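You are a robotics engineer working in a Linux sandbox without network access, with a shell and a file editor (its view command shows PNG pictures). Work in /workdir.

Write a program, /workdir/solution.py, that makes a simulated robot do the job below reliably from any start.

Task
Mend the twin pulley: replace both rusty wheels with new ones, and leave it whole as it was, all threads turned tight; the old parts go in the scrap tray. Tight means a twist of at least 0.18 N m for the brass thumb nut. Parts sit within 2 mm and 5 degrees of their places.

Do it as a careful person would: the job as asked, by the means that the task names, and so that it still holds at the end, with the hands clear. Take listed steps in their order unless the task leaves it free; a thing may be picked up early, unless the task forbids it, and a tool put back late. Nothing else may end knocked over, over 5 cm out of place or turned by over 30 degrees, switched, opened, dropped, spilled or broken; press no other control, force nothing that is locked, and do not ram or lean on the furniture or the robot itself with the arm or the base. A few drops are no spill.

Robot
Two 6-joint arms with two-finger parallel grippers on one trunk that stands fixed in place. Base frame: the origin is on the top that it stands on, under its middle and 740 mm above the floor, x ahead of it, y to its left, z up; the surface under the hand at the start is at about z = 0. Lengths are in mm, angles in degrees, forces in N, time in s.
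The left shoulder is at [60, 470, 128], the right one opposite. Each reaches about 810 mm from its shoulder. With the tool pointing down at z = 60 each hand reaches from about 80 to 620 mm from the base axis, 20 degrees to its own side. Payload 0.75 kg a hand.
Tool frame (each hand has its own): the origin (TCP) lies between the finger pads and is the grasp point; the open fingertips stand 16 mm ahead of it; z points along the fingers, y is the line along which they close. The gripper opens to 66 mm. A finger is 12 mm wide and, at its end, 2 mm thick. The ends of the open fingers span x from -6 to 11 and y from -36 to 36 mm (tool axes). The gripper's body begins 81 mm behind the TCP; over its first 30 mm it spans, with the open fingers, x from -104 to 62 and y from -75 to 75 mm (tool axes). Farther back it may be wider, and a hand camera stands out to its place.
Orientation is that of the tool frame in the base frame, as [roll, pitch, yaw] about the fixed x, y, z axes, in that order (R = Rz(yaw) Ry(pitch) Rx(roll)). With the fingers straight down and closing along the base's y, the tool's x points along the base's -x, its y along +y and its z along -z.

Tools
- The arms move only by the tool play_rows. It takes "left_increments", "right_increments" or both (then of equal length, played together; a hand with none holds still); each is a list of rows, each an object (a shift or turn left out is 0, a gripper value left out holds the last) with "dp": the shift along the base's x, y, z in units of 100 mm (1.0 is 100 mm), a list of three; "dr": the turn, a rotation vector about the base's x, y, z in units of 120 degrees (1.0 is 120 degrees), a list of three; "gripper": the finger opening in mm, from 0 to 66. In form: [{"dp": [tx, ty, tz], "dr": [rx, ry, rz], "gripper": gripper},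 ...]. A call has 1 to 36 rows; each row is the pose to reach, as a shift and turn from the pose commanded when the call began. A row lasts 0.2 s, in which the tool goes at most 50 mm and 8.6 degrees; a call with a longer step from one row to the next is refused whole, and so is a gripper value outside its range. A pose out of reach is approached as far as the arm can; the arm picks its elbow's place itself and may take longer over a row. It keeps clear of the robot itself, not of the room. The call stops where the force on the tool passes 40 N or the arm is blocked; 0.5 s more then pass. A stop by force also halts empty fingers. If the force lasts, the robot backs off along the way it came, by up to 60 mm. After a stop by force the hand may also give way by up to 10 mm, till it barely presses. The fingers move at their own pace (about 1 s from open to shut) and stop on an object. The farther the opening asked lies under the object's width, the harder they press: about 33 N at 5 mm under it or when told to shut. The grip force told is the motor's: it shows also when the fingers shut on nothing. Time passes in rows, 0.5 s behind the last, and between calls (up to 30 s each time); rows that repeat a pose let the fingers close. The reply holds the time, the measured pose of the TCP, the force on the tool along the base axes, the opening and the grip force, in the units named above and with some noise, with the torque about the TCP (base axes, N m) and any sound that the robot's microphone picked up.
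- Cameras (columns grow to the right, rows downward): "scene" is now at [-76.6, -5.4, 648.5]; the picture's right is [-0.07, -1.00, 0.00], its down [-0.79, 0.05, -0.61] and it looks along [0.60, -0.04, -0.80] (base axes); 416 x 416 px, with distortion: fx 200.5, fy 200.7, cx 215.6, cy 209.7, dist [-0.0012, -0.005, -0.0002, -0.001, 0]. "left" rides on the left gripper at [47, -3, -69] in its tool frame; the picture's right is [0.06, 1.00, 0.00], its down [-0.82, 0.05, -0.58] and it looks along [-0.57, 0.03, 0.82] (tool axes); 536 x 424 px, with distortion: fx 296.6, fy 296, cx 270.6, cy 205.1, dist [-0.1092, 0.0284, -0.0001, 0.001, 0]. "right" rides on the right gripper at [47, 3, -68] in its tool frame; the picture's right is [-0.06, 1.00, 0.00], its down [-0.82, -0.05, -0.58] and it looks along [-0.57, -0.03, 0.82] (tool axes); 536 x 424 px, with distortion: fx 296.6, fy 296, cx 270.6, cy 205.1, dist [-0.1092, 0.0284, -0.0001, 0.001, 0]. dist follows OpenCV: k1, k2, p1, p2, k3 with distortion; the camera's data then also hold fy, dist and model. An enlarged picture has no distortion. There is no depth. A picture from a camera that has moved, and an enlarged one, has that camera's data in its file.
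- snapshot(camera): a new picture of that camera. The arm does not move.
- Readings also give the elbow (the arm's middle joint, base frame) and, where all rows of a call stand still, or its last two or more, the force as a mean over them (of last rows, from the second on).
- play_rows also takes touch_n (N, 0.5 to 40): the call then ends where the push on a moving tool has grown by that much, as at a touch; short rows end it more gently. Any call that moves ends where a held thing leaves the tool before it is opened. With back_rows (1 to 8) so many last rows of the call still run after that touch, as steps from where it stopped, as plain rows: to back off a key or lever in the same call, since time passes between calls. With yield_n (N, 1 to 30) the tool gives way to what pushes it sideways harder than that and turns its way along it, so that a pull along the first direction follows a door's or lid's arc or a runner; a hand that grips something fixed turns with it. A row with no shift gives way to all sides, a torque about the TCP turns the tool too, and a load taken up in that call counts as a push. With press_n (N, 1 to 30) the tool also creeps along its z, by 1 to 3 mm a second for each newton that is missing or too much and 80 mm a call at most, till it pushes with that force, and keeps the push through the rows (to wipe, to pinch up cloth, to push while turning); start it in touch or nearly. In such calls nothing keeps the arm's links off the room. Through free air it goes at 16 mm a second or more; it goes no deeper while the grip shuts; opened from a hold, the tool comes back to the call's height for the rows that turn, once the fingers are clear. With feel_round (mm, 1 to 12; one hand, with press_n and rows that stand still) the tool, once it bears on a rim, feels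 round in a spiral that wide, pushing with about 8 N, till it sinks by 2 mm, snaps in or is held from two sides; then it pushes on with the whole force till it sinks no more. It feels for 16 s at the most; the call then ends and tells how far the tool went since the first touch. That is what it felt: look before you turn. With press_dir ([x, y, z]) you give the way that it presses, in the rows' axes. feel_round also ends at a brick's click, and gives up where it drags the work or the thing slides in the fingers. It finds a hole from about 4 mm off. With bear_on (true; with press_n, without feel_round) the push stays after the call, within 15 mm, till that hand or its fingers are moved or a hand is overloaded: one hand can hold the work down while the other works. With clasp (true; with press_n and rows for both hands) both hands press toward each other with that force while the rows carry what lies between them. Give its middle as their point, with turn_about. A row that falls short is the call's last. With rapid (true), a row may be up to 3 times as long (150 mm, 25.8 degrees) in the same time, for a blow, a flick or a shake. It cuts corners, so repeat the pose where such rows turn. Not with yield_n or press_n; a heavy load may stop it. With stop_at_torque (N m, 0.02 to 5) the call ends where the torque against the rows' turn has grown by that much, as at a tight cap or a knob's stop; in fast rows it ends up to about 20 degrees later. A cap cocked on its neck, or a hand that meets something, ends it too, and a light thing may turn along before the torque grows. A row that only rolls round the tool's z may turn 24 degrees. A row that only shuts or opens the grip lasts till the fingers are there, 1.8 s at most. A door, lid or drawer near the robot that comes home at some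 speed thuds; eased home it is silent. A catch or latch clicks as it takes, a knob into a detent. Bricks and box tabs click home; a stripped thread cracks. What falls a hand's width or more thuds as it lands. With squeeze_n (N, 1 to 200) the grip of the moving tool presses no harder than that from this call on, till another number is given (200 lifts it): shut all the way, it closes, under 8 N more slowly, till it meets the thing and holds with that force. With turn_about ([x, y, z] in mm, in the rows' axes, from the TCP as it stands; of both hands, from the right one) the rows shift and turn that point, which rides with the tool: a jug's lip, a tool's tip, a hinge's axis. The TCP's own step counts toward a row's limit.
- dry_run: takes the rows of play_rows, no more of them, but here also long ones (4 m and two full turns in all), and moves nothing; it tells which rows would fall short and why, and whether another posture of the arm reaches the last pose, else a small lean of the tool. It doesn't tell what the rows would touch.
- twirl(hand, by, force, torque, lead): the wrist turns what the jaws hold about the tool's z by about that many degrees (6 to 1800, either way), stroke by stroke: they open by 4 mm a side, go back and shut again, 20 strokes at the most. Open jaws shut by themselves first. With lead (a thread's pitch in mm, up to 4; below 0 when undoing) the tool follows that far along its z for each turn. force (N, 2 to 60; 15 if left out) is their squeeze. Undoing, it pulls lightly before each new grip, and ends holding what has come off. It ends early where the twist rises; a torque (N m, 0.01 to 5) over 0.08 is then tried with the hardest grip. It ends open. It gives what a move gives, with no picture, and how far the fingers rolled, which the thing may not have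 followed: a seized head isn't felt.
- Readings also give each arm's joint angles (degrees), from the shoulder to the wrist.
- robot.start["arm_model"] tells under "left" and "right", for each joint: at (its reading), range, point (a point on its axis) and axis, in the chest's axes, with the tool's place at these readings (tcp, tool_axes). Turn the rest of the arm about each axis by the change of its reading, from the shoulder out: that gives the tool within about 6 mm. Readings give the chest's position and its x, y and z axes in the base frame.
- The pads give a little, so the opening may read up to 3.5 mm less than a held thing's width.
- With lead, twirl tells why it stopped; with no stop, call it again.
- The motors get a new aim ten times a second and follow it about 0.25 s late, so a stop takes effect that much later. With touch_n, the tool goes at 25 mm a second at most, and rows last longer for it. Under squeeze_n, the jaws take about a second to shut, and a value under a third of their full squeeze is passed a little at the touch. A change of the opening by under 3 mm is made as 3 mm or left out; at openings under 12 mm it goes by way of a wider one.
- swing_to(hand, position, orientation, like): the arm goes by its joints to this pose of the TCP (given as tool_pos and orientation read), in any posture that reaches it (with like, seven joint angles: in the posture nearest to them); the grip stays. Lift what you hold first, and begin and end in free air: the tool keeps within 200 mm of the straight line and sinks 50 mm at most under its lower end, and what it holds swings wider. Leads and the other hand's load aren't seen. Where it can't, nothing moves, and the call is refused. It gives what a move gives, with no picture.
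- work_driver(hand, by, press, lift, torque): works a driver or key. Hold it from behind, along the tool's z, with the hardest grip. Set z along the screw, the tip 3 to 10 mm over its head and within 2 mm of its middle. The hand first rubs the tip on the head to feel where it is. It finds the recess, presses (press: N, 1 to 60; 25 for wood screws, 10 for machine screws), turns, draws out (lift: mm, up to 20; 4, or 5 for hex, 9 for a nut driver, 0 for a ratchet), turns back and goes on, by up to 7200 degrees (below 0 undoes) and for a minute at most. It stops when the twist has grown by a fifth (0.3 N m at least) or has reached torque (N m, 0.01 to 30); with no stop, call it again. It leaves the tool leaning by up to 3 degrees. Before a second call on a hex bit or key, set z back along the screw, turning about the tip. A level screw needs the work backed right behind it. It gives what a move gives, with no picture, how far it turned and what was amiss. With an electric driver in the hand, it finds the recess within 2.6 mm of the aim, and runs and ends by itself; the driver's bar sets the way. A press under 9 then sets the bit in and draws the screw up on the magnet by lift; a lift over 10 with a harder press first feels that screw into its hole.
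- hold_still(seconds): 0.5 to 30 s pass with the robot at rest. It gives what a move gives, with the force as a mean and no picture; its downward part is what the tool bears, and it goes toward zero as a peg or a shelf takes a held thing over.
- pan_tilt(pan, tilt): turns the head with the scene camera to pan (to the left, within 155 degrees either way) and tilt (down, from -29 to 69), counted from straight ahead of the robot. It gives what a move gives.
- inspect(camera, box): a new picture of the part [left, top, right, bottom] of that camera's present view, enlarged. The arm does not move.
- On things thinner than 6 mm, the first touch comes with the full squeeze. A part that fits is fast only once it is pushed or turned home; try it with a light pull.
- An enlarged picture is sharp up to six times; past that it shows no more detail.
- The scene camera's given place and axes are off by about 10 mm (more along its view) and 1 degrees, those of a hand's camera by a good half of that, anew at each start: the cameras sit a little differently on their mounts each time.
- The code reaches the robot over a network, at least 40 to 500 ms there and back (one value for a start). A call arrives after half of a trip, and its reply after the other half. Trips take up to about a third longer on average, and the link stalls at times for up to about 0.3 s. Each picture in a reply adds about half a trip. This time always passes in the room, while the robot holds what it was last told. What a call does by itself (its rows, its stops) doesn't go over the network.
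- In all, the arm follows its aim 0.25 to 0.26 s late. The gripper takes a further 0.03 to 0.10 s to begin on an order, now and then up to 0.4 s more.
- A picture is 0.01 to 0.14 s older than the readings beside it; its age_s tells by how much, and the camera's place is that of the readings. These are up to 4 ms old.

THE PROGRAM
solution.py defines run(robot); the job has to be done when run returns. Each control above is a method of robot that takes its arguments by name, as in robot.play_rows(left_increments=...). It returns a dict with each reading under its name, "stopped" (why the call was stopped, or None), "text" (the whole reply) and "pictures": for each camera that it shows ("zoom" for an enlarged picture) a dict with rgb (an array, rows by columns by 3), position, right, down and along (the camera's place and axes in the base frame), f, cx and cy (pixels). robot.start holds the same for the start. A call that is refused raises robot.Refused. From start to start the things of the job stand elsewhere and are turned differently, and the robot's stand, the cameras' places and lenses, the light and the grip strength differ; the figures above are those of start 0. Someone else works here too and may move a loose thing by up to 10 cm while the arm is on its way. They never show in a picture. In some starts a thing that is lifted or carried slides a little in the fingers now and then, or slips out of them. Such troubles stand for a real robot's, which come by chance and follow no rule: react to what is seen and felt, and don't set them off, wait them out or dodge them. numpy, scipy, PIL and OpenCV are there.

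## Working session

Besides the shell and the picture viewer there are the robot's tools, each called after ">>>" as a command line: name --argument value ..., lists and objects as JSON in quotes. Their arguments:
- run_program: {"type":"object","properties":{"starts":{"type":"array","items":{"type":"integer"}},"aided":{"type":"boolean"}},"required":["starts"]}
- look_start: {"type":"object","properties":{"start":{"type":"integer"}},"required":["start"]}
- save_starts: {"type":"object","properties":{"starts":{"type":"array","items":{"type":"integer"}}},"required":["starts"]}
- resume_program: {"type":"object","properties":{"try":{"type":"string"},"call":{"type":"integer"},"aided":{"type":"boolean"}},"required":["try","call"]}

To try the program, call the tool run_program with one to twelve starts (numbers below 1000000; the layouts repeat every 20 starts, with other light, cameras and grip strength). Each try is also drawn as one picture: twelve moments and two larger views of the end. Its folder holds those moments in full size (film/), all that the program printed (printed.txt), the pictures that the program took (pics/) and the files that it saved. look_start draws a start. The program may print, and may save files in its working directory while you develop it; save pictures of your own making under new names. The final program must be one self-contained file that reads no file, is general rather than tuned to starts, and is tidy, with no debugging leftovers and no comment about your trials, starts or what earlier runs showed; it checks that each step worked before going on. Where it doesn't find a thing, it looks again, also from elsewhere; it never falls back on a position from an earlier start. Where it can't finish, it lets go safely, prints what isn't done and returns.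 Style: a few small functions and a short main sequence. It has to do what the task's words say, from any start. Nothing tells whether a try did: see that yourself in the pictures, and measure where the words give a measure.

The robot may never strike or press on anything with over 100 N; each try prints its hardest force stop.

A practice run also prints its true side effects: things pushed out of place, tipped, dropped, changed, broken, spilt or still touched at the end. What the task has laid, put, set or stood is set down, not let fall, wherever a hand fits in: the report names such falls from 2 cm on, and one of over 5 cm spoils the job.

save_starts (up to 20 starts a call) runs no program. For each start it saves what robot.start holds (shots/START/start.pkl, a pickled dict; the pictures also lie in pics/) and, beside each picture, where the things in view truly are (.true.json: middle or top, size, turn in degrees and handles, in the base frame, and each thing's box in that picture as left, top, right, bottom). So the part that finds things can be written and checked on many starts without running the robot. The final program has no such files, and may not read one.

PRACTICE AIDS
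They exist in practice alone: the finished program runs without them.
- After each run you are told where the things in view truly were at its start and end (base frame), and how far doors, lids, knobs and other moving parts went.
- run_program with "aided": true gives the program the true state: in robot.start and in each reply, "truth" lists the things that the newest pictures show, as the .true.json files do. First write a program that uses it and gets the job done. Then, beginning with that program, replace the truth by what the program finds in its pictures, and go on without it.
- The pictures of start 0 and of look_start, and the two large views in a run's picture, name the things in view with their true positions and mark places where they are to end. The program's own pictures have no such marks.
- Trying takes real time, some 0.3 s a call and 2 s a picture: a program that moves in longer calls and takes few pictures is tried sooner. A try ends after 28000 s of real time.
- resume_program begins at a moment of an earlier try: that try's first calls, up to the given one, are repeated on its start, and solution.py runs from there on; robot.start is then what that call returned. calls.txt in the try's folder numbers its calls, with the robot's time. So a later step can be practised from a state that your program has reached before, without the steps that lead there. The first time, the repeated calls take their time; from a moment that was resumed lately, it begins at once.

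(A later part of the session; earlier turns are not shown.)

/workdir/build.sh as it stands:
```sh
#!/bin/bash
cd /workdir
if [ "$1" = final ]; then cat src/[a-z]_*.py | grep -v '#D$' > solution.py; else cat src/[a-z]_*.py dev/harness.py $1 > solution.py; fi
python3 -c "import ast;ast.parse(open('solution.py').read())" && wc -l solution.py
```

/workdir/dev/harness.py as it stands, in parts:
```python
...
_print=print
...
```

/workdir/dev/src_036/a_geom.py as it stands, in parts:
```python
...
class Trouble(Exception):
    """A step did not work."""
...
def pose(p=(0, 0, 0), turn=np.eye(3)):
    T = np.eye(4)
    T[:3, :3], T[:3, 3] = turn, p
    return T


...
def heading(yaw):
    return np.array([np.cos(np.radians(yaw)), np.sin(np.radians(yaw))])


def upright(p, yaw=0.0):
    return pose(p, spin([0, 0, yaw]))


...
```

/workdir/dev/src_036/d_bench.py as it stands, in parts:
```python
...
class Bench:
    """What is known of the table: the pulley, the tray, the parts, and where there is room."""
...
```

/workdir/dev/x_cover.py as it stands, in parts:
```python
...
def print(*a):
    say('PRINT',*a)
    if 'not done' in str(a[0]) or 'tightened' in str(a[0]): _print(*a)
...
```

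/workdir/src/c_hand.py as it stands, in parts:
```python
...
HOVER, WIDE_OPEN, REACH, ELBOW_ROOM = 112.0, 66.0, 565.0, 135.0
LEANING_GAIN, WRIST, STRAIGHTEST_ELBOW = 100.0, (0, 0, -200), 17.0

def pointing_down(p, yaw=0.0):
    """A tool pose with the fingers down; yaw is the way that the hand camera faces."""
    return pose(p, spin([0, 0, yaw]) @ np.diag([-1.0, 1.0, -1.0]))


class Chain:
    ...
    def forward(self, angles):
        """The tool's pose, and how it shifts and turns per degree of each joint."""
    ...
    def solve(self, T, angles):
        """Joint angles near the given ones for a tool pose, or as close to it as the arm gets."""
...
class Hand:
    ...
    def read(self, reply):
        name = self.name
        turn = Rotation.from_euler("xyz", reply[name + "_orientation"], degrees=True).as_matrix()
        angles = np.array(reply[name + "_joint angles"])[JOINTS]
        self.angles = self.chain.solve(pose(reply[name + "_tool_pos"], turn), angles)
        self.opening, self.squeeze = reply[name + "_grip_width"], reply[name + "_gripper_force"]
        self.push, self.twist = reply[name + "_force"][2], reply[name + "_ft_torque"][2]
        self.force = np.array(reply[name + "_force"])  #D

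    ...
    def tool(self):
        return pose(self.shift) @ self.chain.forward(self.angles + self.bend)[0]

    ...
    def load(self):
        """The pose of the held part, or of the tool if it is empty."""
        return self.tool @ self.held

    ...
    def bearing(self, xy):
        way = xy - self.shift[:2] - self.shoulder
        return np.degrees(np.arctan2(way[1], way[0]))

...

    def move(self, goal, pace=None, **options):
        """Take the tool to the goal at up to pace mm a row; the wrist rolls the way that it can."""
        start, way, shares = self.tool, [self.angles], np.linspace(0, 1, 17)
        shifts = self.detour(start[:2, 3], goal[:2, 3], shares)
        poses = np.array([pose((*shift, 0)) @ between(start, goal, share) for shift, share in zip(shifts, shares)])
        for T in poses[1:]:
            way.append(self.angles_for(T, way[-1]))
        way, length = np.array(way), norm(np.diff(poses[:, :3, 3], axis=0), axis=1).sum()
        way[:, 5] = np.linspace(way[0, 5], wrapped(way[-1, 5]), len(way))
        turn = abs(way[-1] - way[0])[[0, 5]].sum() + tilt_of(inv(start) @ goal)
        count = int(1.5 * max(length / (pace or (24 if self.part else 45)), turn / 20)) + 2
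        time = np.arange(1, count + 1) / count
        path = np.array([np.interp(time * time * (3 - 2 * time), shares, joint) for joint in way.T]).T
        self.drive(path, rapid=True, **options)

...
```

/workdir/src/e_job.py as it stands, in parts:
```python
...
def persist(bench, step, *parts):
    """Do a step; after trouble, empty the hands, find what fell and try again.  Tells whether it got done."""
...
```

>>> run_program --starts '[2043,2127,263,283,260,268,270]' --aided true

```text
start 2043: the program ran to its end; ended at 10 s after 9 calls; force stops 0; side effects: none; picture: runs/039_start2043/film.png
truly, at the start (base frame, mm): new wheel middle [137.0, -105.0, 6.0], turned 121.0 degrees; new wheel middle [261.0, -276.0, 6.0], turned -115.0 degrees; pulley cover plate middle [240.0, -80.0, 53.0], turned -90.0 degrees; brass thumb nut middle [240.0, -80.0, 64.0], turned -90.0 degrees; rusty wheel middle [240.0, -40.0, 34.0], turned -90.0 degrees; rusty wheel middle [240.0, -120.0, 34.0], turned -90.0 degrees; scrap tray top [230.0, 230.0, 4.0], turned -90.0 degrees; leaflet middle [502.0, -30.0, 133.0], turned -95.0 degrees; scrap tray middle [230.0, 230.0, 14.0], turned -90.0 degrees
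truly, at the end (base frame, mm): new wheel middle [137.0, -105.0, 6.0], turned 121.0 degrees; new wheel middle [261.0, -276.0, 6.0], turned -115.0 degrees; pulley cover plate middle [240.0, -80.0, 53.0], turned -90.0 degrees; brass thumb nut middle [240.0, -80.0, 64.0], turned -90.0 degrees; rusty wheel middle [240.0, -40.0, 34.0], turned -90.0 degrees; rusty wheel middle [240.0, -120.0, 34.0], turned -90.0 degrees; scrap tray top [230.0, 230.0, 4.0], turned -90.0 degrees; leaflet middle [502.0, -30.0, 133.0], turned -95.0 degrees; scrap tray middle [230.0, 230.0, 14.0], turned -90.0 degrees
[1] the left arm was stopped in row 15 (left hand): the arm was blocked; the commanded pose is now the measured one
[2] the left arm was unable to get there
[3] the left arm was unable to get there
[4] the left arm was unable to get there
[5] the left arm was unable to get there
[6] the left arm was unable to get there
[7] the left arm was unable to get there
[8] the left arm was unable to get there
[9] the left arm was unable to get there
False elbows 10.2 80.9 [(array([444.8, 149.2, 285.8]), array([ 39.6,  37.8,  20.7,   0.5, 117.5,  34.5]), array([0., 0., 0., 0., 0., 0.])), (array([ 301.4, -290.7,  321.4]), array([ 36.7,  -7.9,  80.9,  -0.1, 108.1,  36.6]), array([0., 0., 0., 0., 0., 0.]))] [array([0., 0., 0.]), array([0., 0., 0.])]

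start 2127: the program ran to its end; ended at 7 s after 4 calls; force stops 0; side effects: none; picture: runs/039_start2127/film.png
truly, at the start (base frame, mm): new wheel middle [260.0, -345.0, 6.0], turned 161.0 degrees; new wheel middle [252.0, -155.0, 6.0], turned -140.0 degrees; pulley cover plate middle [290.0, 20.0, 53.0], turned -90.0 degrees; brass thumb nut middle [290.0, 20.0, 64.0], turned -90.0 degrees; rusty wheel middle [290.0, 60.0, 34.0], turned -90.0 degrees; rusty wheel middle [290.0, -20.0, 34.0], turned -90.0 degrees; scrap tray top [280.0, 330.0, 4.0], turned -90.0 degrees; leaflet middle [484.0, 54.0, 133.0], turned -90.0 degrees; scrap tray middle [280.0, 330.0, 14.0], turned -90.0 degrees
truly, at the end (base frame, mm): new wheel middle [260.0, -345.0, 6.0], turned 161.0 degrees; new wheel middle [252.0, -155.0, 6.0], turned -140.0 degrees; pulley cover plate middle [290.0, 20.0, 53.0], turned -90.0 degrees; brass thumb nut middle [290.0, 20.0, 64.0], turned -90.0 degrees; rusty wheel middle [290.0, 60.0, 34.0], turned -90.0 degrees; rusty wheel middle [290.0, -20.0, 34.0], turned -90.0 degrees; scrap tray top [280.0, 330.0, 4.0], turned -90.0 degrees; scrap tray middle [280.0, 330.0, 14.0], turned -90.0 degrees
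True elbows 48.7 77.7 [(array([276.3, 432. , 269.9]), array([  9.8, -26.1, 107.2,   0.2,  98.3,   9.7]), array([0. , 0. , 0. , 0. , 0.1, 0. ])), (array([ 278.7, -430.6,  271.4]), array([ 10. , -25.4, 106.4,   0.2,  98.8,   9.8]), array([-0.1, -0.3,  0.4,  0. ,  0.1, -0.1]))] [array([ 3. ,  2.3, -8.8]), array([-1.8,  4. ,  4.8])]

start 263: the program ran to its end; ended at 7 s after 4 calls; force stops 0; side effects: none; picture: runs/039_start263/film.png
truly, at the start (base frame, mm): new wheel middle [137.0, -105.0, 6.0], turned 121.0 degrees; new wheel middle [261.0, -276.0, 6.0], turned -115.0 degrees; pulley cover plate middle [240.0, -80.0, 53.0], turned -90.0 degrees; brass thumb nut middle [240.0, -80.0, 64.0], turned -90.0 degrees; rusty wheel middle [240.0, -40.0, 34.0], turned -90.0 degrees; rusty wheel middle [240.0, -120.0, 34.0], turned -90.0 degrees; scrap tray top [230.0, 230.0, 4.0], turned -90.0 degrees; leaflet middle [502.0, -30.0, 133.0], turned -95.0 degrees; scrap tray middle [230.0, 230.0, 14.0], turned -90.0 degrees
truly, at the end (base frame, mm): new wheel middle [137.0, -105.0, 6.0], turned 121.0 degrees; new wheel middle [261.0, -276.0, 6.0], turned -115.0 degrees; pulley cover plate middle [240.0, -80.0, 53.0], turned -90.0 degrees; brass thumb nut middle [240.0, -80.0, 64.0], turned -90.0 degrees; rusty wheel middle [240.0, -40.0, 34.0], turned -90.0 degrees; rusty wheel middle [240.0, -120.0, 34.0], turned -90.0 degrees; scrap tray top [230.0, 230.0, 4.0], turned -90.0 degrees; scrap tray middle [230.0, 230.0, 14.0], turned -90.0 degrees
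True elbows 38.6 75.7 [(array([274.9, 429.5, 267.2]), array([ 10.7, -26.2, 107.9,   0.1,  98.1,  10.3]), array([-0.2,  0. ,  0. ,  0.1,  0.1, -0.3])), (array([ 280.1, -430.9,  269.9]), array([ 10.1, -25.3, 106.7,  -0.1,  98.3,   9.9]), array([-0.2, -0.3,  0.3,  0.1,  0. , -0.1]))] [array([-0.9, -5.4,  2.3]), array([-5.4,  3.3, 16.3])]

start 283: the program ran to its end; ended at 6 s after 4 calls; force stops 0; side effects: none; picture: runs/039_start283/film.png
truly, at the start (base frame, mm): new wheel middle [137.0, -105.0, 6.0], turned 121.0 degrees; new wheel middle [261.0, -276.0, 6.0], turned -115.0 degrees; pulley cover plate middle [240.0, -80.0, 53.0], turned -90.0 degrees; brass thumb nut middle [240.0, -80.0, 64.0], turned -90.0 degrees; rusty wheel middle [240.0, -40.0, 34.0], turned -90.0 degrees; rusty wheel middle [240.0, -120.0, 34.0], turned -90.0 degrees; scrap tray top [230.0, 230.0, 4.0], turned -90.0 degrees; leaflet middle [502.0, -30.0, 133.0], turned -95.0 degrees; scrap tray middle [230.0, 230.0, 14.0], turned -90.0 degrees
truly, at the end (base frame, mm): new wheel middle [137.0, -105.0, 6.0], turned 121.0 degrees; new wheel middle [261.0, -276.0, 6.0], turned -115.0 degrees; pulley cover plate middle [240.0, -80.0, 53.0], turned -90.0 degrees; brass thumb nut middle [240.0, -80.0, 64.0], turned -90.0 degrees; rusty wheel middle [240.0, -40.0, 34.0], turned -90.0 degrees; rusty wheel middle [240.0, -120.0, 34.0], turned -90.0 degrees; scrap tray top [230.0, 230.0, 4.0], turned -90.0 degrees; scrap tray middle [230.0, 230.0, 14.0], turned -90.0 degrees
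True elbows 36.6 75.7 [(array([274.3, 431.7, 268.3]), array([ 10. , -26.7, 108. ,   0.2,  97.9,   9.8]), array([-0.1,  0. ,  0. ,  0. ,  0.1, -0.1])), (array([ 279.1, -430.5,  272.3]), array([ 10. , -25.4, 106.3,   0.3,  98.8,   9.8]), array([-0.1, -0.3,  0.4,  0. , -0.1, -0.1]))] [array([-1. ,  7.4,  2.1]), array([-5.5, -4.6,  7.9])]

start 260: the program ran to its end; ended at 7 s after 4 calls; force stops 0; side effects: none; picture: runs/039_start260/film.png
truly, at the start (base frame, mm): new wheel middle [276.0, -268.0, 6.0], turned -166.0 degrees; new wheel middle [141.0, -208.0, 6.0], turned -126.0 degrees; pulley cover plate middle [290.0, -80.0, 53.0], turned -90.0 degrees; brass thumb nut middle [290.0, -80.0, 64.0], turned -90.0 degrees; rusty wheel middle [290.0, -40.0, 34.0], turned -90.0 degrees; rusty wheel middle [290.0, -120.0, 34.0], turned -90.0 degrees; scrap tray top [280.0, 230.0, 4.0], turned -90.0 degrees; leaflet middle [529.0, -85.0, 133.0], turned -88.0 degrees; scrap tray middle [280.0, 230.0, 14.0], turned -90.0 degrees
truly, at the end (base frame, mm): new wheel middle [276.0, -268.0, 6.0], turned -166.0 degrees; new wheel middle [141.0, -208.0, 6.0], turned -126.0 degrees; pulley cover plate middle [290.0, -80.0, 53.0], turned -90.0 degrees; brass thumb nut middle [290.0, -80.0, 64.0], turned -90.0 degrees; rusty wheel middle [290.0, -40.0, 34.0], turned -90.0 degrees; rusty wheel middle [290.0, -120.0, 34.0], turned -90.0 degrees; scrap tray top [280.0, 230.0, 4.0], turned -90.0 degrees; scrap tray middle [280.0, 230.0, 14.0], turned -90.0 degrees
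True elbows 14.9 80.3 [(array([263.6, 432.5, 253. ]), array([ 10.1, -28.9, 112.5,   0.3,  95.9,   9.8]), array([-0.1,  0. ,  0. ,  0. ,  0.1, -0.1])), (array([ 278.9, -430.2,  270.9]), array([ 10.2, -25.6, 106.7,   0.1,  98.4,   9.9]), array([-0.2, -0.2,  0.3,  0.1, -0. , -0.1]))] [array([ 9.7,  0. , -3.7]), array([-6.8, -1. ,  3.5])]

start 268: the program ran to its end; ended at 6 s after 4 calls; force stops 0; side effects: none; picture: runs/039_start268/film.png
truly, at the start (base frame, mm): new wheel middle [127.0, -79.0, 6.0], turned -118.0 degrees; new wheel middle [205.0, -298.0, 6.0], turned -138.0 degrees; pulley cover plate middle [240.0, -80.0, 53.0], turned -90.0 degrees; brass thumb nut middle [240.0, -80.0, 64.0], turned -90.0 degrees; rusty wheel middle [240.0, -40.0, 34.0], turned -90.0 degrees; rusty wheel middle [240.0, -120.0, 34.0], turned -90.0 degrees; scrap tray top [230.0, 230.0, 4.0], turned -90.0 degrees; scrap tray middle [230.0, 230.0, 14.0], turned -90.0 degrees; leaflet middle [531.0, -79.0, 133.0], turned -102.0 degrees
truly, at the end (base frame, mm): new wheel middle [127.0, -79.0, 6.0], turned -118.0 degrees; new wheel middle [205.0, -298.0, 6.0], turned -138.0 degrees; pulley cover plate middle [240.0, -80.0, 53.0], turned -90.0 degrees; brass thumb nut middle [240.0, -80.0, 64.0], turned -90.0 degrees; rusty wheel middle [240.0, -40.0, 34.0], turned -90.0 degrees; rusty wheel middle [240.0, -120.0, 34.0], turned -90.0 degrees; scrap tray top [230.0, 230.0, 4.0], turned -90.0 degrees; scrap tray middle [230.0, 230.0, 14.0], turned -90.0 degrees
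True elbows 42.1 73.8 [(array([276.1, 431.9, 267.2]), array([  9.8, -26.1, 107.8,   0.3,  98.1,   9.8]), array([ 0. ,  0. ,  0. ,  0. ,  0.1, -0. ])), (array([ 275.8, -427.7,  269.2]), array([ 11.1, -26. , 107.4,   0. ,  98.3,  10.8]), array([-0.2,  0. ,  0. ,  0.1,  0. , -0.3]))] [array([ 1. , -0.6,  0.2]), array([-0.6, -0.5, -3. ])]

start 270: the program ran to its end; ended at 2 s after 3 calls; force stops 0; side effects: none; picture: runs/039_start270/film.png
truly, at the start (base frame, mm): new wheel middle [142.0, -340.0, 6.0], turned -57.0 degrees; new wheel middle [247.0, -269.0, 6.0], turned 62.0 degrees; pulley cover plate middle [190.0, -80.0, 53.0], turned -90.0 degrees; brass thumb nut middle [190.0, -80.0, 64.0], turned -90.0 degrees; rusty wheel middle [190.0, -40.0, 34.0], turned -90.0 degrees; rusty wheel middle [190.0, -120.0, 34.0], turned -90.0 degrees; scrap tray top [180.0, 230.0, 4.0], turned -90.0 degrees; leaflet middle [430.0, -180.0, 133.0], turned -89.0 degrees; scrap tray middle [180.0, 230.0, 14.0], turned -90.0 degrees
truly, at the end (base frame, mm): new wheel middle [142.0, -340.0, 6.0], turned -57.0 degrees; new wheel middle [247.0, -269.0, 6.0], turned 62.0 degrees; pulley cover plate middle [190.0, -80.0, 53.0], turned -90.0 degrees; brass thumb nut middle [190.0, -80.0, 64.0], turned -90.0 degrees; rusty wheel middle [190.0, -40.0, 34.0], turned -90.0 degrees; rusty wheel middle [190.0, -120.0, 34.0], turned -90.0 degrees; scrap tray top [180.0, 230.0, 4.0], turned -90.0 degrees; scrap tray middle [180.0, 230.0, 14.0], turned -90.0 degrees; leaflet middle [430.0, -180.0, 133.0], turned -89.0 degrees
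True elbows 81.8 96.4 [(array([279.2, 429.6, 271.5]), array([ 10.5, -25.3, 106.3,  -0. ,  98.8,  10.5]), array([ 0.2, -0.3,  0.4,  0.1, -0.1,  0.2])), (array([ 308.3, -430.5,  294.4]), array([  9. , -18.5,  96.4,   0.1, 103.1,   9.2]), array([0., 0., 0., 0., 0., 0.]))] [array([-5.6,  4.6, 12.1]), array([ 1.1, -4.3,  1.1])]
```

```bash
cd /workdir && python3 - <<'E'
def sub(f,a,b,n=1):
    s=open(f).read(); assert s.count(a)==n,(f,a,s.count(a)); open(f,'w').write(s.replace(a,b))
sub('src/c_hand.py','(0, 0, -200), 17.0','(0, 0, -200), 23.0')
sub('src/c_hand.py','''        self.opening, self.squeeze = reply''','''        self.elbow_locked = angles[2] < STRAIGHTEST_ELBOW - 6
        self.opening, self.squeeze = reply''')
sub('src/c_hand.py','''    def move(self, goal, pace=None, **options):
        """Take the tool to the goal at up to pace mm a row; the wrist rolls the way that it can."""
''','''    def bend_elbow(self):
        """Draw the hand in by a move of the joints, since rows may bend a straight elbow the wrong way."""
        inward = -40 * heading(self.bearing(self.tool[:2, 3]))
        angles = self.chain.solve(pose((*inward, 10)) @ self.chain.forward(self.angles)[0], self.angles)
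        T = self.chain.forward(angles)[0]
        turn = Rotation.from_matrix(T[:3, :3]).as_euler("xyz", degrees=True)
        self.read(self.robot.swing_to(hand=self.name, position=list(T[:3, 3]), orientation=list(turn),
                                      like=list(np.insert(angles, 2, 0))))
        self.command, self.lead = angles, np.zeros(6)

    def move(self, goal, pace=None, **options):
        """Take the tool to the goal at up to pace mm a row; the wrist rolls the way that it can."""
        if self.elbow_locked:
            self.bend_elbow()
''')
E
cat > dev/x_open.py <<'E'
def _run(robot):
    bench = Bench(robot)
    ok = persist(bench, check_cameras)
    h=bench.hands[0]
    for r,z in ((620,137),(400,137),(540,280),(300,200)):
        h.move(upright((60,470,0),-5)@pointing_down((r,0,z)))
    for i,(name,k,e) in enumerate(SPY.log):
        if name in('play_rows','swing_to') and 'right_increments' not in k: _print(i+1,name,k.get('position'),e['left_tool_pos'],e['left_orientation'],e['left_joint angles'],e['stopped'])
    _print(ok,'elbows',robot.start['left_joint angles'][3],robot.start['right_joint angles'][3])
E
./build.sh dev/x_open.py
```

```text
1610 solution.py
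```

>>> run_program --starts '[2043,260]' --aided true

```text
start 2043: the program ran to its end; ended at 23 s after 11 calls; force stops 0; side effects: none; picture: runs/040_start2043/film.png
truly, at the start (base frame, mm): new wheel middle [137.0, -105.0, 6.0], turned 121.0 degrees; new wheel middle [261.0, -276.0, 6.0], turned -115.0 degrees; pulley cover plate middle [240.0, -80.0, 53.0], turned -90.0 degrees; brass thumb nut middle [240.0, -80.0, 64.0], turned -90.0 degrees; rusty wheel middle [240.0, -40.0, 34.0], turned -90.0 degrees; rusty wheel middle [240.0, -120.0, 34.0], turned -90.0 degrees; scrap tray top [230.0, 230.0, 4.0], turned -90.0 degrees; leaflet middle [502.0, -30.0, 133.0], turned -95.0 degrees; scrap tray middle [230.0, 230.0, 14.0], turned -90.0 degrees
truly, at the end (base frame, mm): new wheel middle [137.0, -105.0, 6.0], turned 121.0 degrees; new wheel middle [261.0, -276.0, 6.0], turned -115.0 degrees; pulley cover plate middle [240.0, -80.0, 53.0], turned -90.0 degrees; brass thumb nut middle [240.0, -80.0, 64.0], turned -90.0 degrees; rusty wheel middle [240.0, -40.0, 34.0], turned -90.0 degrees; rusty wheel middle [240.0, -120.0, 34.0], turned -90.0 degrees; scrap tray top [230.0, 230.0, 4.0], turned -90.0 degrees; scrap tray middle [230.0, 230.0, 14.0], turned -90.0 degrees
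[2] the left arm was stopped in row 15 (left hand): the arm was blocked; the commanded pose is now the measured one
1 swing_to [np.float64(328.9606014962321), np.float64(71.57977620450086), np.float64(241.63861919095538)] [347.3, 44.2, 238.5] [179.0, -0.7, 179.6] [56.0, 52.4, 0.0, 2.1, 0.1, 126.8, 55.5] None
2 play_rows None [536.8, 283.5, 246.8] [-180.0, -0.4, 179.0] [21.3, 51.5, 0.0, 2.1, 0.1, 126.8, 20.4] stopped in row 15 (left hand): the arm was blocked; the commanded pose is now the measured one
3 swing_to [np.float64(499.4307650393939), np.float64(298.10898886665353), np.float64(256.7232111865394)] [503.4, 297.0, 241.5] [179.5, -1.6, 179.1] [21.3, 27.4, 0.0, 48.2, 0.1, 106.0, 20.3] None
4 play_rows None [274.1, 429.4, 273.2] [180.0, 0.8, 179.5] [10.8, -26.5, 0.0, 107.0, -0.1, 98.8, 10.2] None
8 play_rows None [673.9, 420.1, 128.4] [-179.7, 13.5, 175.3] [4.6, 53.1, 0.0, 24.9, 0.3, 88.5, -0.2] None
9 play_rows None [462.5, 436.5, 143.0] [179.8, 0.1, 175.3] [4.9, 10.2, 0.0, 93.3, -0.3, 76.5, 0.2] None
10 play_rows None [592.8, 423.2, 285.2] [180.0, 13.2, 174.6] [5.0, 37.2, 0.0, 23.1, 0.1, 106.5, -0.4] None
11 play_rows None [356.7, 445.1, 200.5] [179.8, 0.3, 175.4] [5.0, -11.4, 0.0, 107.9, -0.2, 83.3, 0.3] None
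True elbows 10.2 80.9

start 260: the program ran to its end; ended at 20 s after 9 calls; force stops 0; side effects: none; picture: runs/040_start260/film.png
truly, at the start (base frame, mm): new wheel middle [276.0, -268.0, 6.0], turned -166.0 degrees; new wheel middle [141.0, -208.0, 6.0], turned -126.0 degrees; pulley cover plate middle [290.0, -80.0, 53.0], turned -90.0 degrees; brass thumb nut middle [290.0, -80.0, 64.0], turned -90.0 degrees; rusty wheel middle [290.0, -40.0, 34.0], turned -90.0 degrees; rusty wheel middle [290.0, -120.0, 34.0], turned -90.0 degrees; scrap tray top [280.0, 230.0, 4.0], turned -90.0 degrees; leaflet middle [529.0, -85.0, 133.0], turned -88.0 degrees; scrap tray middle [280.0, 230.0, 14.0], turned -90.0 degrees
truly, at the end (base frame, mm): new wheel middle [276.0, -268.0, 6.0], turned -166.0 degrees; new wheel middle [141.0, -208.0, 6.0], turned -126.0 degrees; pulley cover plate middle [290.0, -80.0, 53.0], turned -90.0 degrees; brass thumb nut middle [290.0, -80.0, 64.0], turned -90.0 degrees; rusty wheel middle [290.0, -40.0, 34.0], turned -90.0 degrees; rusty wheel middle [290.0, -120.0, 34.0], turned -90.0 degrees; scrap tray top [280.0, 230.0, 4.0], turned -90.0 degrees; scrap tray middle [280.0, 230.0, 14.0], turned -90.0 degrees
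1 swing_to [np.float64(328.0510700469565), np.float64(73.83827853082877), np.float64(243.25451275707042)] [330.4, 71.3, 227.5] [178.1, -1.1, 179.7] [55.9, 28.7, 0.0, 48.9, -0.1, 104.6, 55.5] None
2 play_rows None [274.7, 429.1, 274.6] [-179.5, 1.0, 179.6] [10.5, -26.6, 0.0, 106.7, 0.3, 98.8, 10.1] None
6 play_rows None [674.3, 418.4, 126.6] [179.7, 13.3, 175.4] [4.9, 53.6, 0.0, 24.3, -0.4, 88.8, 0.2] None
7 play_rows None [459.8, 434.9, 140.0] [-179.7, 0.0, 174.6] [4.9, 9.9, 0.0, 94.2, 0.3, 75.8, -0.6] None
8 play_rows None [593.4, 424.6, 280.1] [179.9, 12.5, 175.2] [4.9, 37.4, 0.0, 23.7, -0.1, 106.4, 0.1] None
9 play_rows None [360.9, 443.6, 204.9] [-179.9, 0.8, 174.9] [4.9, -11.1, 0.0, 106.7, 0.1, 83.6, -0.2] None
True elbows 14.9 80.3
```

```bash
cd /workdir && python3 - <<'E'
import pickle
L=pickle.load(open('runs/040_start2043/log.pkl','rb'))['log']
for i in (0,2): print(L[i][1]); print(L[i][2]['text'][:420]); print([l for l in L[i][2]['text'].split('\n') if ':' not in l[:28]])
def sub(f,a,b,n=1):
    s=open(f).read(); assert s.count(a)==n,(f,a,s.count(a)); open(f,'w').write(s.replace(a,b))
sub('src/c_hand.py','''        inward = -40 * heading(self.bearing(self.tool[:2, 3]))
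        angles = self.chain.solve(pose((*inward, 10)) @ self.chain.forward(self.angles)[0], self.angles)
        T = self.chain.forward(angles)[0]
        turn = Rotation.from_matrix(T[:3, :3]).as_euler("xyz", degrees=True)
        self.read(self.robot.swing_to(hand=self.name, position=list(T[:3, 3]), orientation=list(turn),
                                      like=list(np.insert(angles, 2, 0))))
        self.command, self.lead = angles, np.zeros(6)
''','''        inward = -60 * heading(self.bearing(self.tool[:2, 3]))
        angles = self.chain.solve(pose((*inward, 15)) @ self.chain.forward(self.angles)[0], self.angles)
        T = self.chain.forward(angles)[0]
        turn = Rotation.from_matrix(T[:3, :3]).as_euler("xyz", degrees=True)
        for _ in range(3):
            self.read(self.robot.swing_to(hand=self.name, position=list(T[:3, 3]), orientation=list(turn),
                                          like=list(np.insert(angles, 2, 0))))
            self.command, self.lead = angles, np.zeros(6)
            if not self.elbow_locked:
                return
        raise Trouble(f"the {self.name} elbow does not bend")
''')
E
cat > dev/x_open.py <<'E'
def _run(robot):
    bench = Bench(robot)
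    ok = persist(bench, check_cameras)
    for i,(name,k,e) in enumerate(SPY.log):
        if name in('play_rows','swing_to') and 'right_increments' not in k: _print(i+1,name,e['left_tool_pos'],e['left_orientation'],e['left_joint angles'],e['stopped'])
    _print(ok,'elbows',robot.start['left_joint angles'][3],robot.start['right_joint angles'][3])
E
./build.sh dev/x_open.py
```

```text
{'hand': 'left', 'position': [np.float64(328.9606014962321), np.float64(71.57977620450086), np.float64(241.63861919095538)], 'orientation': [np.float64(179.99608708520674), np.float64(-0.054533540660818475), np.float64(179.59646612016485)], 'like': [np.float64(55.947452360164874), np.float64(27.154090345182617), np.float64(0.0), np.float64(48.6332871279842), np.float64(0.08009463193593751), np.float64(104.26634008365394), np.float64(55.5118899148943)]}
t: 1.5
left_tool_pos: [347.3, 44.2, 238.5]
left_orientation: [179.0, -0.7, 179.6]
left_force: [1.4, -2.3, 2.8]
left_ft_torque: [-0.01, -0.03, 0.0]
left_grip_width: 66.0
left_gripper_force: 0.0
left_joint angles: [56.0, 52.4, 0.0, 2.1, 0.1, 126.8, 55.5]
left_elbow: [212.9, 243.1, 264.1]
right_tool_pos: [301.5, -290.7, 321.4]
right_orientation: [-179.3, -0.8, -180.0]
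right_force: [-0.1, -0.3, 0.2]
right_ft_torque: [-0.
[]
{'hand': 'left', 'position': [np.float64(499.4307650393939), np.float64(298.10898886665353), np.float64(256.7232111865394)], 'orientation': [np.float64(-179.85017588762136), np.float64(0.0031247675336302625), np.float64(179.00060835556758)], 'like': [np.float64(21.289983188429), np.float64(25.662646252751667), np.float64(0.0), np.float64(48.101342354016566), np.float64(0.15862853788616382), np.float64(106.21738526233308), np.float64(20.28314836033597)]}
t: 7.3
left_tool_pos: [503.4, 297.0, 241.5]
left_orientation: [179.5, -1.6, 179.1]
left_force: [3.8, -1.0, 2.4]
left_ft_torque: [0.02, 0.01, 0.01]
left_grip_width: 66.0
left_gripper_force: 0.0
left_joint angles: [21.3, 27.4, 0.0, 48.2, 0.1, 106.0, 20.3]
left_elbow: [237.9, 401.0, 367.1]
right_tool_pos: [301.6, -290.6, 321.4]
right_orientation: [-179.3, -0.8, -180.0]
right_force: [0.8, -0.5, -0.5]
right_ft_torque: [0.
[]
1611 solution.py
```

>>> run_program --starts '[2043]' --aided true

```text
start 2043: the program ran to its end; ended at 22 s after 27 calls; force stops 0; side effects: none; picture: runs/041_start2043/film.png
truly, at the start (base frame, mm): new wheel middle [137.0, -105.0, 6.0], turned 121.0 degrees; new wheel middle [261.0, -276.0, 6.0], turned -115.0 degrees; pulley cover plate middle [240.0, -80.0, 53.0], turned -90.0 degrees; brass thumb nut middle [240.0, -80.0, 64.0], turned -90.0 degrees; rusty wheel middle [240.0, -40.0, 34.0], turned -90.0 degrees; rusty wheel middle [240.0, -120.0, 34.0], turned -90.0 degrees; scrap tray top [230.0, 230.0, 4.0], turned -90.0 degrees; leaflet middle [502.0, -30.0, 133.0], turned -95.0 degrees; scrap tray middle [230.0, 230.0, 14.0], turned -90.0 degrees
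truly, at the end (base frame, mm): new wheel middle [137.0, -105.0, 6.0], turned 121.0 degrees; new wheel middle [261.0, -276.0, 6.0], turned -115.0 degrees; pulley cover plate middle [240.0, -80.0, 53.0], turned -90.0 degrees; brass thumb nut middle [240.0, -80.0, 64.0], turned -90.0 degrees; rusty wheel middle [240.0, -40.0, 34.0], turned -90.0 degrees; rusty wheel middle [240.0, -120.0, 34.0], turned -90.0 degrees; scrap tray top [230.0, 230.0, 4.0], turned -90.0 degrees; leaflet middle [502.0, -30.0, 133.0], turned -95.0 degrees; scrap tray middle [230.0, 230.0, 14.0], turned -90.0 degrees
0, 44.7, 241.6] [179.3, -0.5, 179.6] [56.0, 52.1, 0.0, 2.1, 0.1, 126.8, 55.5] None
4 swing_to [347.0, 44.7, 241.6] [179.3, -0.5, 179.6] [56.0, 52.1, 0.0, 2.0, 0.1, 126.8, 55.5] None
5 swing_to [347.0, 44.7, 241.7] [179.3, -0.5, 179.6] [56.0, 52.1, 0.0, 2.0, 0.1, 126.8, 55.5] None
6 swing_to [347.0, 44.7, 241.7] [179.3, -0.5, 179.6] [56.0, 52.1, 0.0, 2.0, 0.1, 126.8, 55.5] None
7 swing_to [347.0, 44.6, 241.7] [179.3, -0.5, 179.6] [55.9, 52.1, 0.0, 2.0, 0.1, 126.8, 55.5] None
8 swing_to [347.0, 44.6, 241.7] [179.3, -0.5, 179.6] [55.9, 52.1, 0.0, 1.9, 0.1, 126.8, 55.5] None
9 swing_to [347.1, 44.6, 241.7] [179.3, -0.5, 179.6] [55.9, 52.1, 0.0, 1.9, 0.1, 126.8, 55.5] None
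10 swing_to [347.1, 44.6, 241.7] [179.4, -0.5, 179.6] [55.9, 52.1, 0.0, 1.9, 0.1, 126.8, 55.5] None
11 swing_to [347.1, 44.6, 241.7] [179.4, -0.5, 179.6] [55.9, 52.1, 0.0, 1.9, 0.1, 126.8, 55.5] None
12 swing_to [347.1, 44.6, 241.6] [179.4, -0.5, 179.6] [55.9, 52.2, 0.0, 1.9, 0.1, 126.8, 55.5] None
13 swing_to [347.1, 44.6, 241.6] [179.4, -0.5, 179.6] [55.9, 52.2, 0.0, 1.8, 0.1, 126.8, 55.5] None
14 swing_to [347.1, 44.5, 241.6] [179.4, -0.5, 179.6] [55.9, 52.2, 0.0, 1.8, 0.1, 126.8, 55.5] None
15 swing_to [347.1, 44.5, 241.6] [179.4, -0.5, 179.6] [55.9, 52.2, 0.0, 1.8, 0.1, 126.8, 55.5] None
16 swing_to [347.1, 44.5, 241.6] [179.4, -0.5, 179.6] [55.9, 52.2, 0.0, 1.8, 0.1, 126.8, 55.5] None
17 swing_to [347.2, 44.5, 241.6] [179.4, -0.5, 179.6] [55.9, 52.2, 0.0, 1.8, 0.1, 126.8, 55.5] None
18 swing_to [347.2, 44.5, 241.5] [179.4, -0.5, 179.6] [55.9, 52.2, 0.0, 1.8, 0.1, 126.8, 55.5] None
19 swing_to [347.2, 44.5, 241.5] [179.4, -0.5, 179.6] [55.9, 52.2, 0.0, 1.8, 0.1, 126.8, 55.5] None
20 swing_to [347.2, 44.5, 241.5] [179.4, -0.5, 179.6] [55.9, 52.2, 0.0, 1.7, 0.1, 126.8, 55.5] None
21 swing_to [347.2, 44.4, 241.5] [179.4, -0.5, 179.6] [55.9, 52.2, 0.0, 1.7, 0.1, 126.8, 55.5] None
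22 swing_to [347.2, 44.4, 241.4] [179.4, -0.5, 179.6] [55.9, 52.2, 0.0, 1.7, 0.1, 126.8, 55.5] None
23 swing_to [347.2, 44.4, 241.4] [179.4, -0.5, 179.6] [55.9, 52.2, 0.0, 1.7, 0.1, 126.8, 55.5] None
24 swing_to [347.2, 44.4, 241.4] [179.4, -0.5, 179.6] [55.9, 52.3, 0.0, 1.7, 0.1, 126.8, 55.6] None
25 swing_to [347.2, 44.4, 241.4] [179.4, -0.5, 179.6] [55.9, 52.3, 0.0, 1.7, 0.1, 126.8, 55.6] None
26 swing_to [347.2, 44.4, 241.3] [179.4, -0.5, 179.6] [55.9, 52.3, 0.0, 1.7, 0.1, 126.8, 55.6] None
27 swing_to [347.2, 44.4, 241.3] [179.4, -0.5, 179.6] [55.9, 52.3, 0.0, 1.7, 0.1, 126.8, 55.6] None
False elbows 10.2 80.9
```

>>> save_starts --starts '[300,320,340,360,380,400,420,440,460,480,303,323,343,363,383,403,308,328,348,368]'

```text
shots/300: start.pkl, pics/000_scene.true.json, pics/000_right.true.json, pics/000_left.true.json
shots/320: start.pkl, pics/000_scene.true.json, pics/000_right.true.json, pics/000_left.true.json
shots/340: start.pkl, pics/000_scene.true.json, pics/000_right.true.json, pics/000_left.true.json
shots/360: start.pkl, pics/000_scene.true.json, pics/000_right.true.json, pics/000_left.true.json
shots/380: start.pkl, pics/000_scene.true.json, pics/000_right.true.json, pics/000_left.true.json
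shots/400: start.pkl, pics/000_scene.true.json, pics/000_right.true.json, pics/000_left.true.json
shots/420: start.pkl, pics/000_scene.true.json, pics/000_right.true.json, pics/000_left.true.json
shots/440: start.pkl, pics/000_scene.true.json, pics/000_right.true.json, pics/000_left.true.json
shots/460: start.pkl, pics/000_scene.true.json, pics/000_right.true.json, pics/000_left.true.json
shots/480: start.pkl, pics/000_scene.true.json, pics/000_right.true.json, pics/000_left.true.json
shots/303: start.pkl, pics/000_scene.true.json, pics/000_right.true.json, pics/000_left.true.json
shots/323: start.pkl, pics/000_scene.true.json, pics/000_right.true.json, pics/000_left.true.json
shots/343: start.pkl, pics/000_scene.true.json, pics/000_right.true.json, pics/000_left.true.json
shots/363: start.pkl, pics/000_scene.true.json, pics/000_right.true.json, pics/000_left.true.json
shots/383: start.pkl, pics/000_scene.true.json, pics/000_right.true.json, pics/000_left.true.json
shots/403: start.pkl, pics/000_scene.true.json, pics/000_right.true.json, pics/000_left.true.json
shots/308: start.pkl, pics/000_scene.true.json, pics/000_right.true.json, pics/000_left.true.json
shots/328: start.pkl, pics/000_scene.true.json, pics/000_right.true.json, pics/000_left.true.json
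shots/348: start.pkl, pics/000_scene.true.json, pics/000_right.true.json, pics/000_left.true.json
shots/368: start.pkl, pics/000_scene.true.json, pics/000_right.true.json, pics/000_left.true.json
```

```bash
cd /workdir && python3 - <<'E'
import pickle,glob
for f in sorted(glob.glob('/workdir/shots/[34][0-9][0-9]/start.pkl')):
    st=pickle.load(open(f,'rb'))
    print(f.split('/')[3],st['left_tool_pos'],st['left_orientation'],st['left_joint angles'])
import collections
r=[]
for f in glob.glob('/workdir/runs/*/log.pkl'):
    try: st=pickle.load(open(f,'rb'))['start']
    except Exception: continue
    r.append((min(st['left_joint angles'][3],st['right_joint angles'][3]),int(f.split('start')[1].split('/')[0])))
r=sorted(set(r)); print(len(r),r[:16])
E
cat > dev/x_open.py <<'E'
def _run(robot):
    bench = Bench(robot)
    h=bench.hands[0]
    inward = -60 * heading(h.bearing(h.tool[:2, 3]))
    angles = h.chain.solve(pose((*inward, 15)) @ h.chain.forward(h.angles)[0], h.angles)
    T = h.chain.forward(angles)[0]
    turn = Rotation.from_matrix(T[:3, :3]).as_euler("xyz", degrees=True)
    for _ in range(3):
        r=robot.swing_to(hand='left', position=list(T[:3, 3]), orientation=list(turn), like=list(np.insert(angles, 2, 0)))
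        h.read(r)
        if not h.elbow_locked: break
        d=np.array(r['left_tool_pos'])-T[:3,3]
        robot.play_rows(left_increments=[{'dp':list(d*k/300)} for k in (1,2,3)])
    for i,(name,k,e) in enumerate(SPY.log):
        if name in('play_rows','swing_to') and 'right_increments' not in k: _print(i+1,name,e['t'],e['left_tool_pos'],e['left_orientation'],e['left_joint angles'],e['stopped'])
E
./build.sh dev/x_open.py
```

```text
300 [287.6, 20.0, 233.8] [178.7, -0.7, 179.6] [63.2, 36.5, 0.0, 34.2, 0.0, 110.8, 62.7]
303 [286.8, 23.0, 233.7] [178.7, -0.7, 179.6] [63.1, 35.2, 0.0, 36.5, 0.1, 109.8, 62.6]
308 [347.8, 57.5, 234.1] [178.9, -0.8, 179.5] [55.1, 35.9, 0.0, 35.2, 0.1, 110.3, 54.6]
320 [287.8, 19.9, 233.7] [178.7, -0.7, 179.5] [63.2, 36.5, 0.0, 34.2, 0.0, 110.8, 62.7]
323 [286.9, 21.8, 233.7] [178.7, -0.7, 179.6] [63.1, 35.6, 0.0, 35.6, 0.1, 110.2, 62.7]
328 [286.7, 22.7, 233.9] [178.8, -0.7, 179.4] [63.1, 35.2, 0.0, 36.4, 0.1, 109.8, 62.5]
340 [346.9, 64.9, 234.0] [178.9, -0.8, 179.6] [54.7, 33.2, 0.0, 40.0, 0.0, 108.2, 54.3]
343 [287.9, 7.4, 233.8] [178.7, -0.7, 179.5] [63.7, 43.4, 0.0, 21.3, 0.1, 116.8, 63.3]
348 [346.7, 63.0, 233.9] [178.9, -0.8, 179.5] [54.8, 33.6, 0.0, 39.1, 0.1, 108.6, 54.3]
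360 [286.4, 39.6, 268.9] [178.8, -0.6, 179.6] [62.3, 34.7, 0.0, 30.1, 0.0, 116.6, 61.8]
363 [346.1, 66.0, 234.2] [178.9, -0.9, 179.6] [54.7, 32.8, 0.0, 40.6, 0.1, 108.0, 54.2]
368 [287.3, 4.3, 233.9] [179.0, -0.5, 179.4] [63.9, 45.8, 0.0, 16.6, 0.1, 118.8, 63.4]
380 [394.5, 469.5, 201.6] [179.9, -1.2, 179.5] [0.2, -3.7, 0.0, 99.4, -0.1, 85.5, -0.4]
383 [287.2, 22.3, 233.8] [178.7, -0.7, 179.6] [63.1, 35.5, 0.0, 35.9, 0.1, 110.1, 62.6]
400 [397.0, 469.4, 299.0] [179.9, -1.1, 179.5] [0.2, -2.1, 0.0, 78.9, -0.1, 104.4, -0.4]
403 [286.8, 25.1, 234.2] [178.8, -0.7, 179.6] [63.0, 34.4, 0.0, 37.8, 0.1, 109.2, 62.5]
420 [288.1, 4.4, 233.5] [178.9, -0.6, 179.6] [63.9, 46.0, 0.0, 16.4, 0.0, 118.9, 63.4]
440 [288.1, 11.8, 233.8] [178.8, -0.6, 179.6] [63.5, 40.3, 0.0, 27.1, 0.0, 113.9, 63.0]
460 [350.6, 43.1, 233.7] [178.9, -0.8, 179.6] [55.7, 44.0, 0.0, 20.1, 0.0, 117.3, 55.3]
480 [349.3, 52.3, 233.8] [178.9, -0.8, 179.6] [55.3, 38.2, 0.0, 31.0, 0.0, 112.2, 54.9]
139 [(10.2, 2043), (11.2, 162), (14.4, 144), (14.9, 260), (16.6, 204), (20.9, 168), (21.9, 208), (22.2, 0), (22.4, 140), (24.5, 128), (24.8, 248), (26.7, 180), (27.5, 229), (28.3, 186), (29.5, 202), (29.7, 100)]
1620 solution.py
```

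>>> run_program --starts '[2043]' --aided true

```text
start 2043: the program ran to its end; ended at 2 s after 1 calls; force stops 0; side effects: none; picture: runs/043_start2043/film.png
truly, at the start (base frame, mm): new wheel middle [137.0, -105.0, 6.0], turned 121.0 degrees; new wheel middle [261.0, -276.0, 6.0], turned -115.0 degrees; pulley cover plate middle [240.0, -80.0, 53.0], turned -90.0 degrees; brass thumb nut middle [240.0, -80.0, 64.0], turned -90.0 degrees; rusty wheel middle [240.0, -40.0, 34.0], turned -90.0 degrees; rusty wheel middle [240.0, -120.0, 34.0], turned -90.0 degrees; scrap tray top [230.0, 230.0, 4.0], turned -90.0 degrees; leaflet middle [502.0, -30.0, 133.0], turned -95.0 degrees; scrap tray middle [230.0, 230.0, 14.0], turned -90.0 degrees
truly, at the end (base frame, mm): new wheel middle [137.0, -105.0, 6.0], turned 121.0 degrees; new wheel middle [261.0, -276.0, 6.0], turned -115.0 degrees; pulley cover plate middle [240.0, -80.0, 53.0], turned -90.0 degrees; brass thumb nut middle [240.0, -80.0, 64.0], turned -90.0 degrees; rusty wheel middle [240.0, -40.0, 34.0], turned -90.0 degrees; rusty wheel middle [240.0, -120.0, 34.0], turned -90.0 degrees; scrap tray top [230.0, 230.0, 4.0], turned -90.0 degrees; leaflet middle [502.0, -30.0, 133.0], turned -95.0 degrees; scrap tray middle [230.0, 230.0, 14.0], turned -90.0 degrees
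1 swing_to 1.7 [318.9, 86.3, 230.3] [178.3, -1.3, 179.7] [55.9, 23.6, 0.0, 56.6, 0.1, 101.9, 55.6] None
```

```bash
cd /workdir && cat > dev/x_open.py <<'E'
def _run(robot):
    bench = Bench(robot)
    h=bench.hands[0]
    u=np.r_[heading(h.bearing(h.tool[:2, 3])),0]
    def rows(d,n=4):
        r=robot.play_rows(left_increments=[{'dp':list(d*k/n/100)} for k in range(1,n+1)]); h.read(r); return r
    for trial in range(5):
        if trial: rows(u*75,6)
        rows(-u*40)
        _print('trial',trial,'locked',h.elbow_locked)
        if not h.elbow_locked: rows(-u*20); continue
        rows(u*(36))
        angles = h.chain.solve(pose((*(-60*u[:2]), 15)) @ h.chain.forward(h.angles)[0], h.angles)
        T = h.chain.forward(angles)[0]
        turn = Rotation.from_matrix(T[:3, :3]).as_euler("xyz", degrees=True)
        for _ in range(3):
            r=robot.swing_to(hand='left', position=list(T[:3, 3]), orientation=list(turn), like=list(np.insert(angles, 2, 0)))
            h.read(r)
            if not h.elbow_locked: break
            rows(np.array(r['left_tool_pos'])-T[:3,3])
    for i,(name,k,e) in enumerate(SPY.log):
        if name in('play_rows','swing_to') and 'right_increments' not in k: _print(i+1,name[:4],np.array(e['left_tool_pos']),np.array(e['left_joint angles'])[[1,3,5]],e['stopped'] or '','reach' in e['text'])
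E
./build.sh dev/x_open.py
```

```text
1627 solution.py
```

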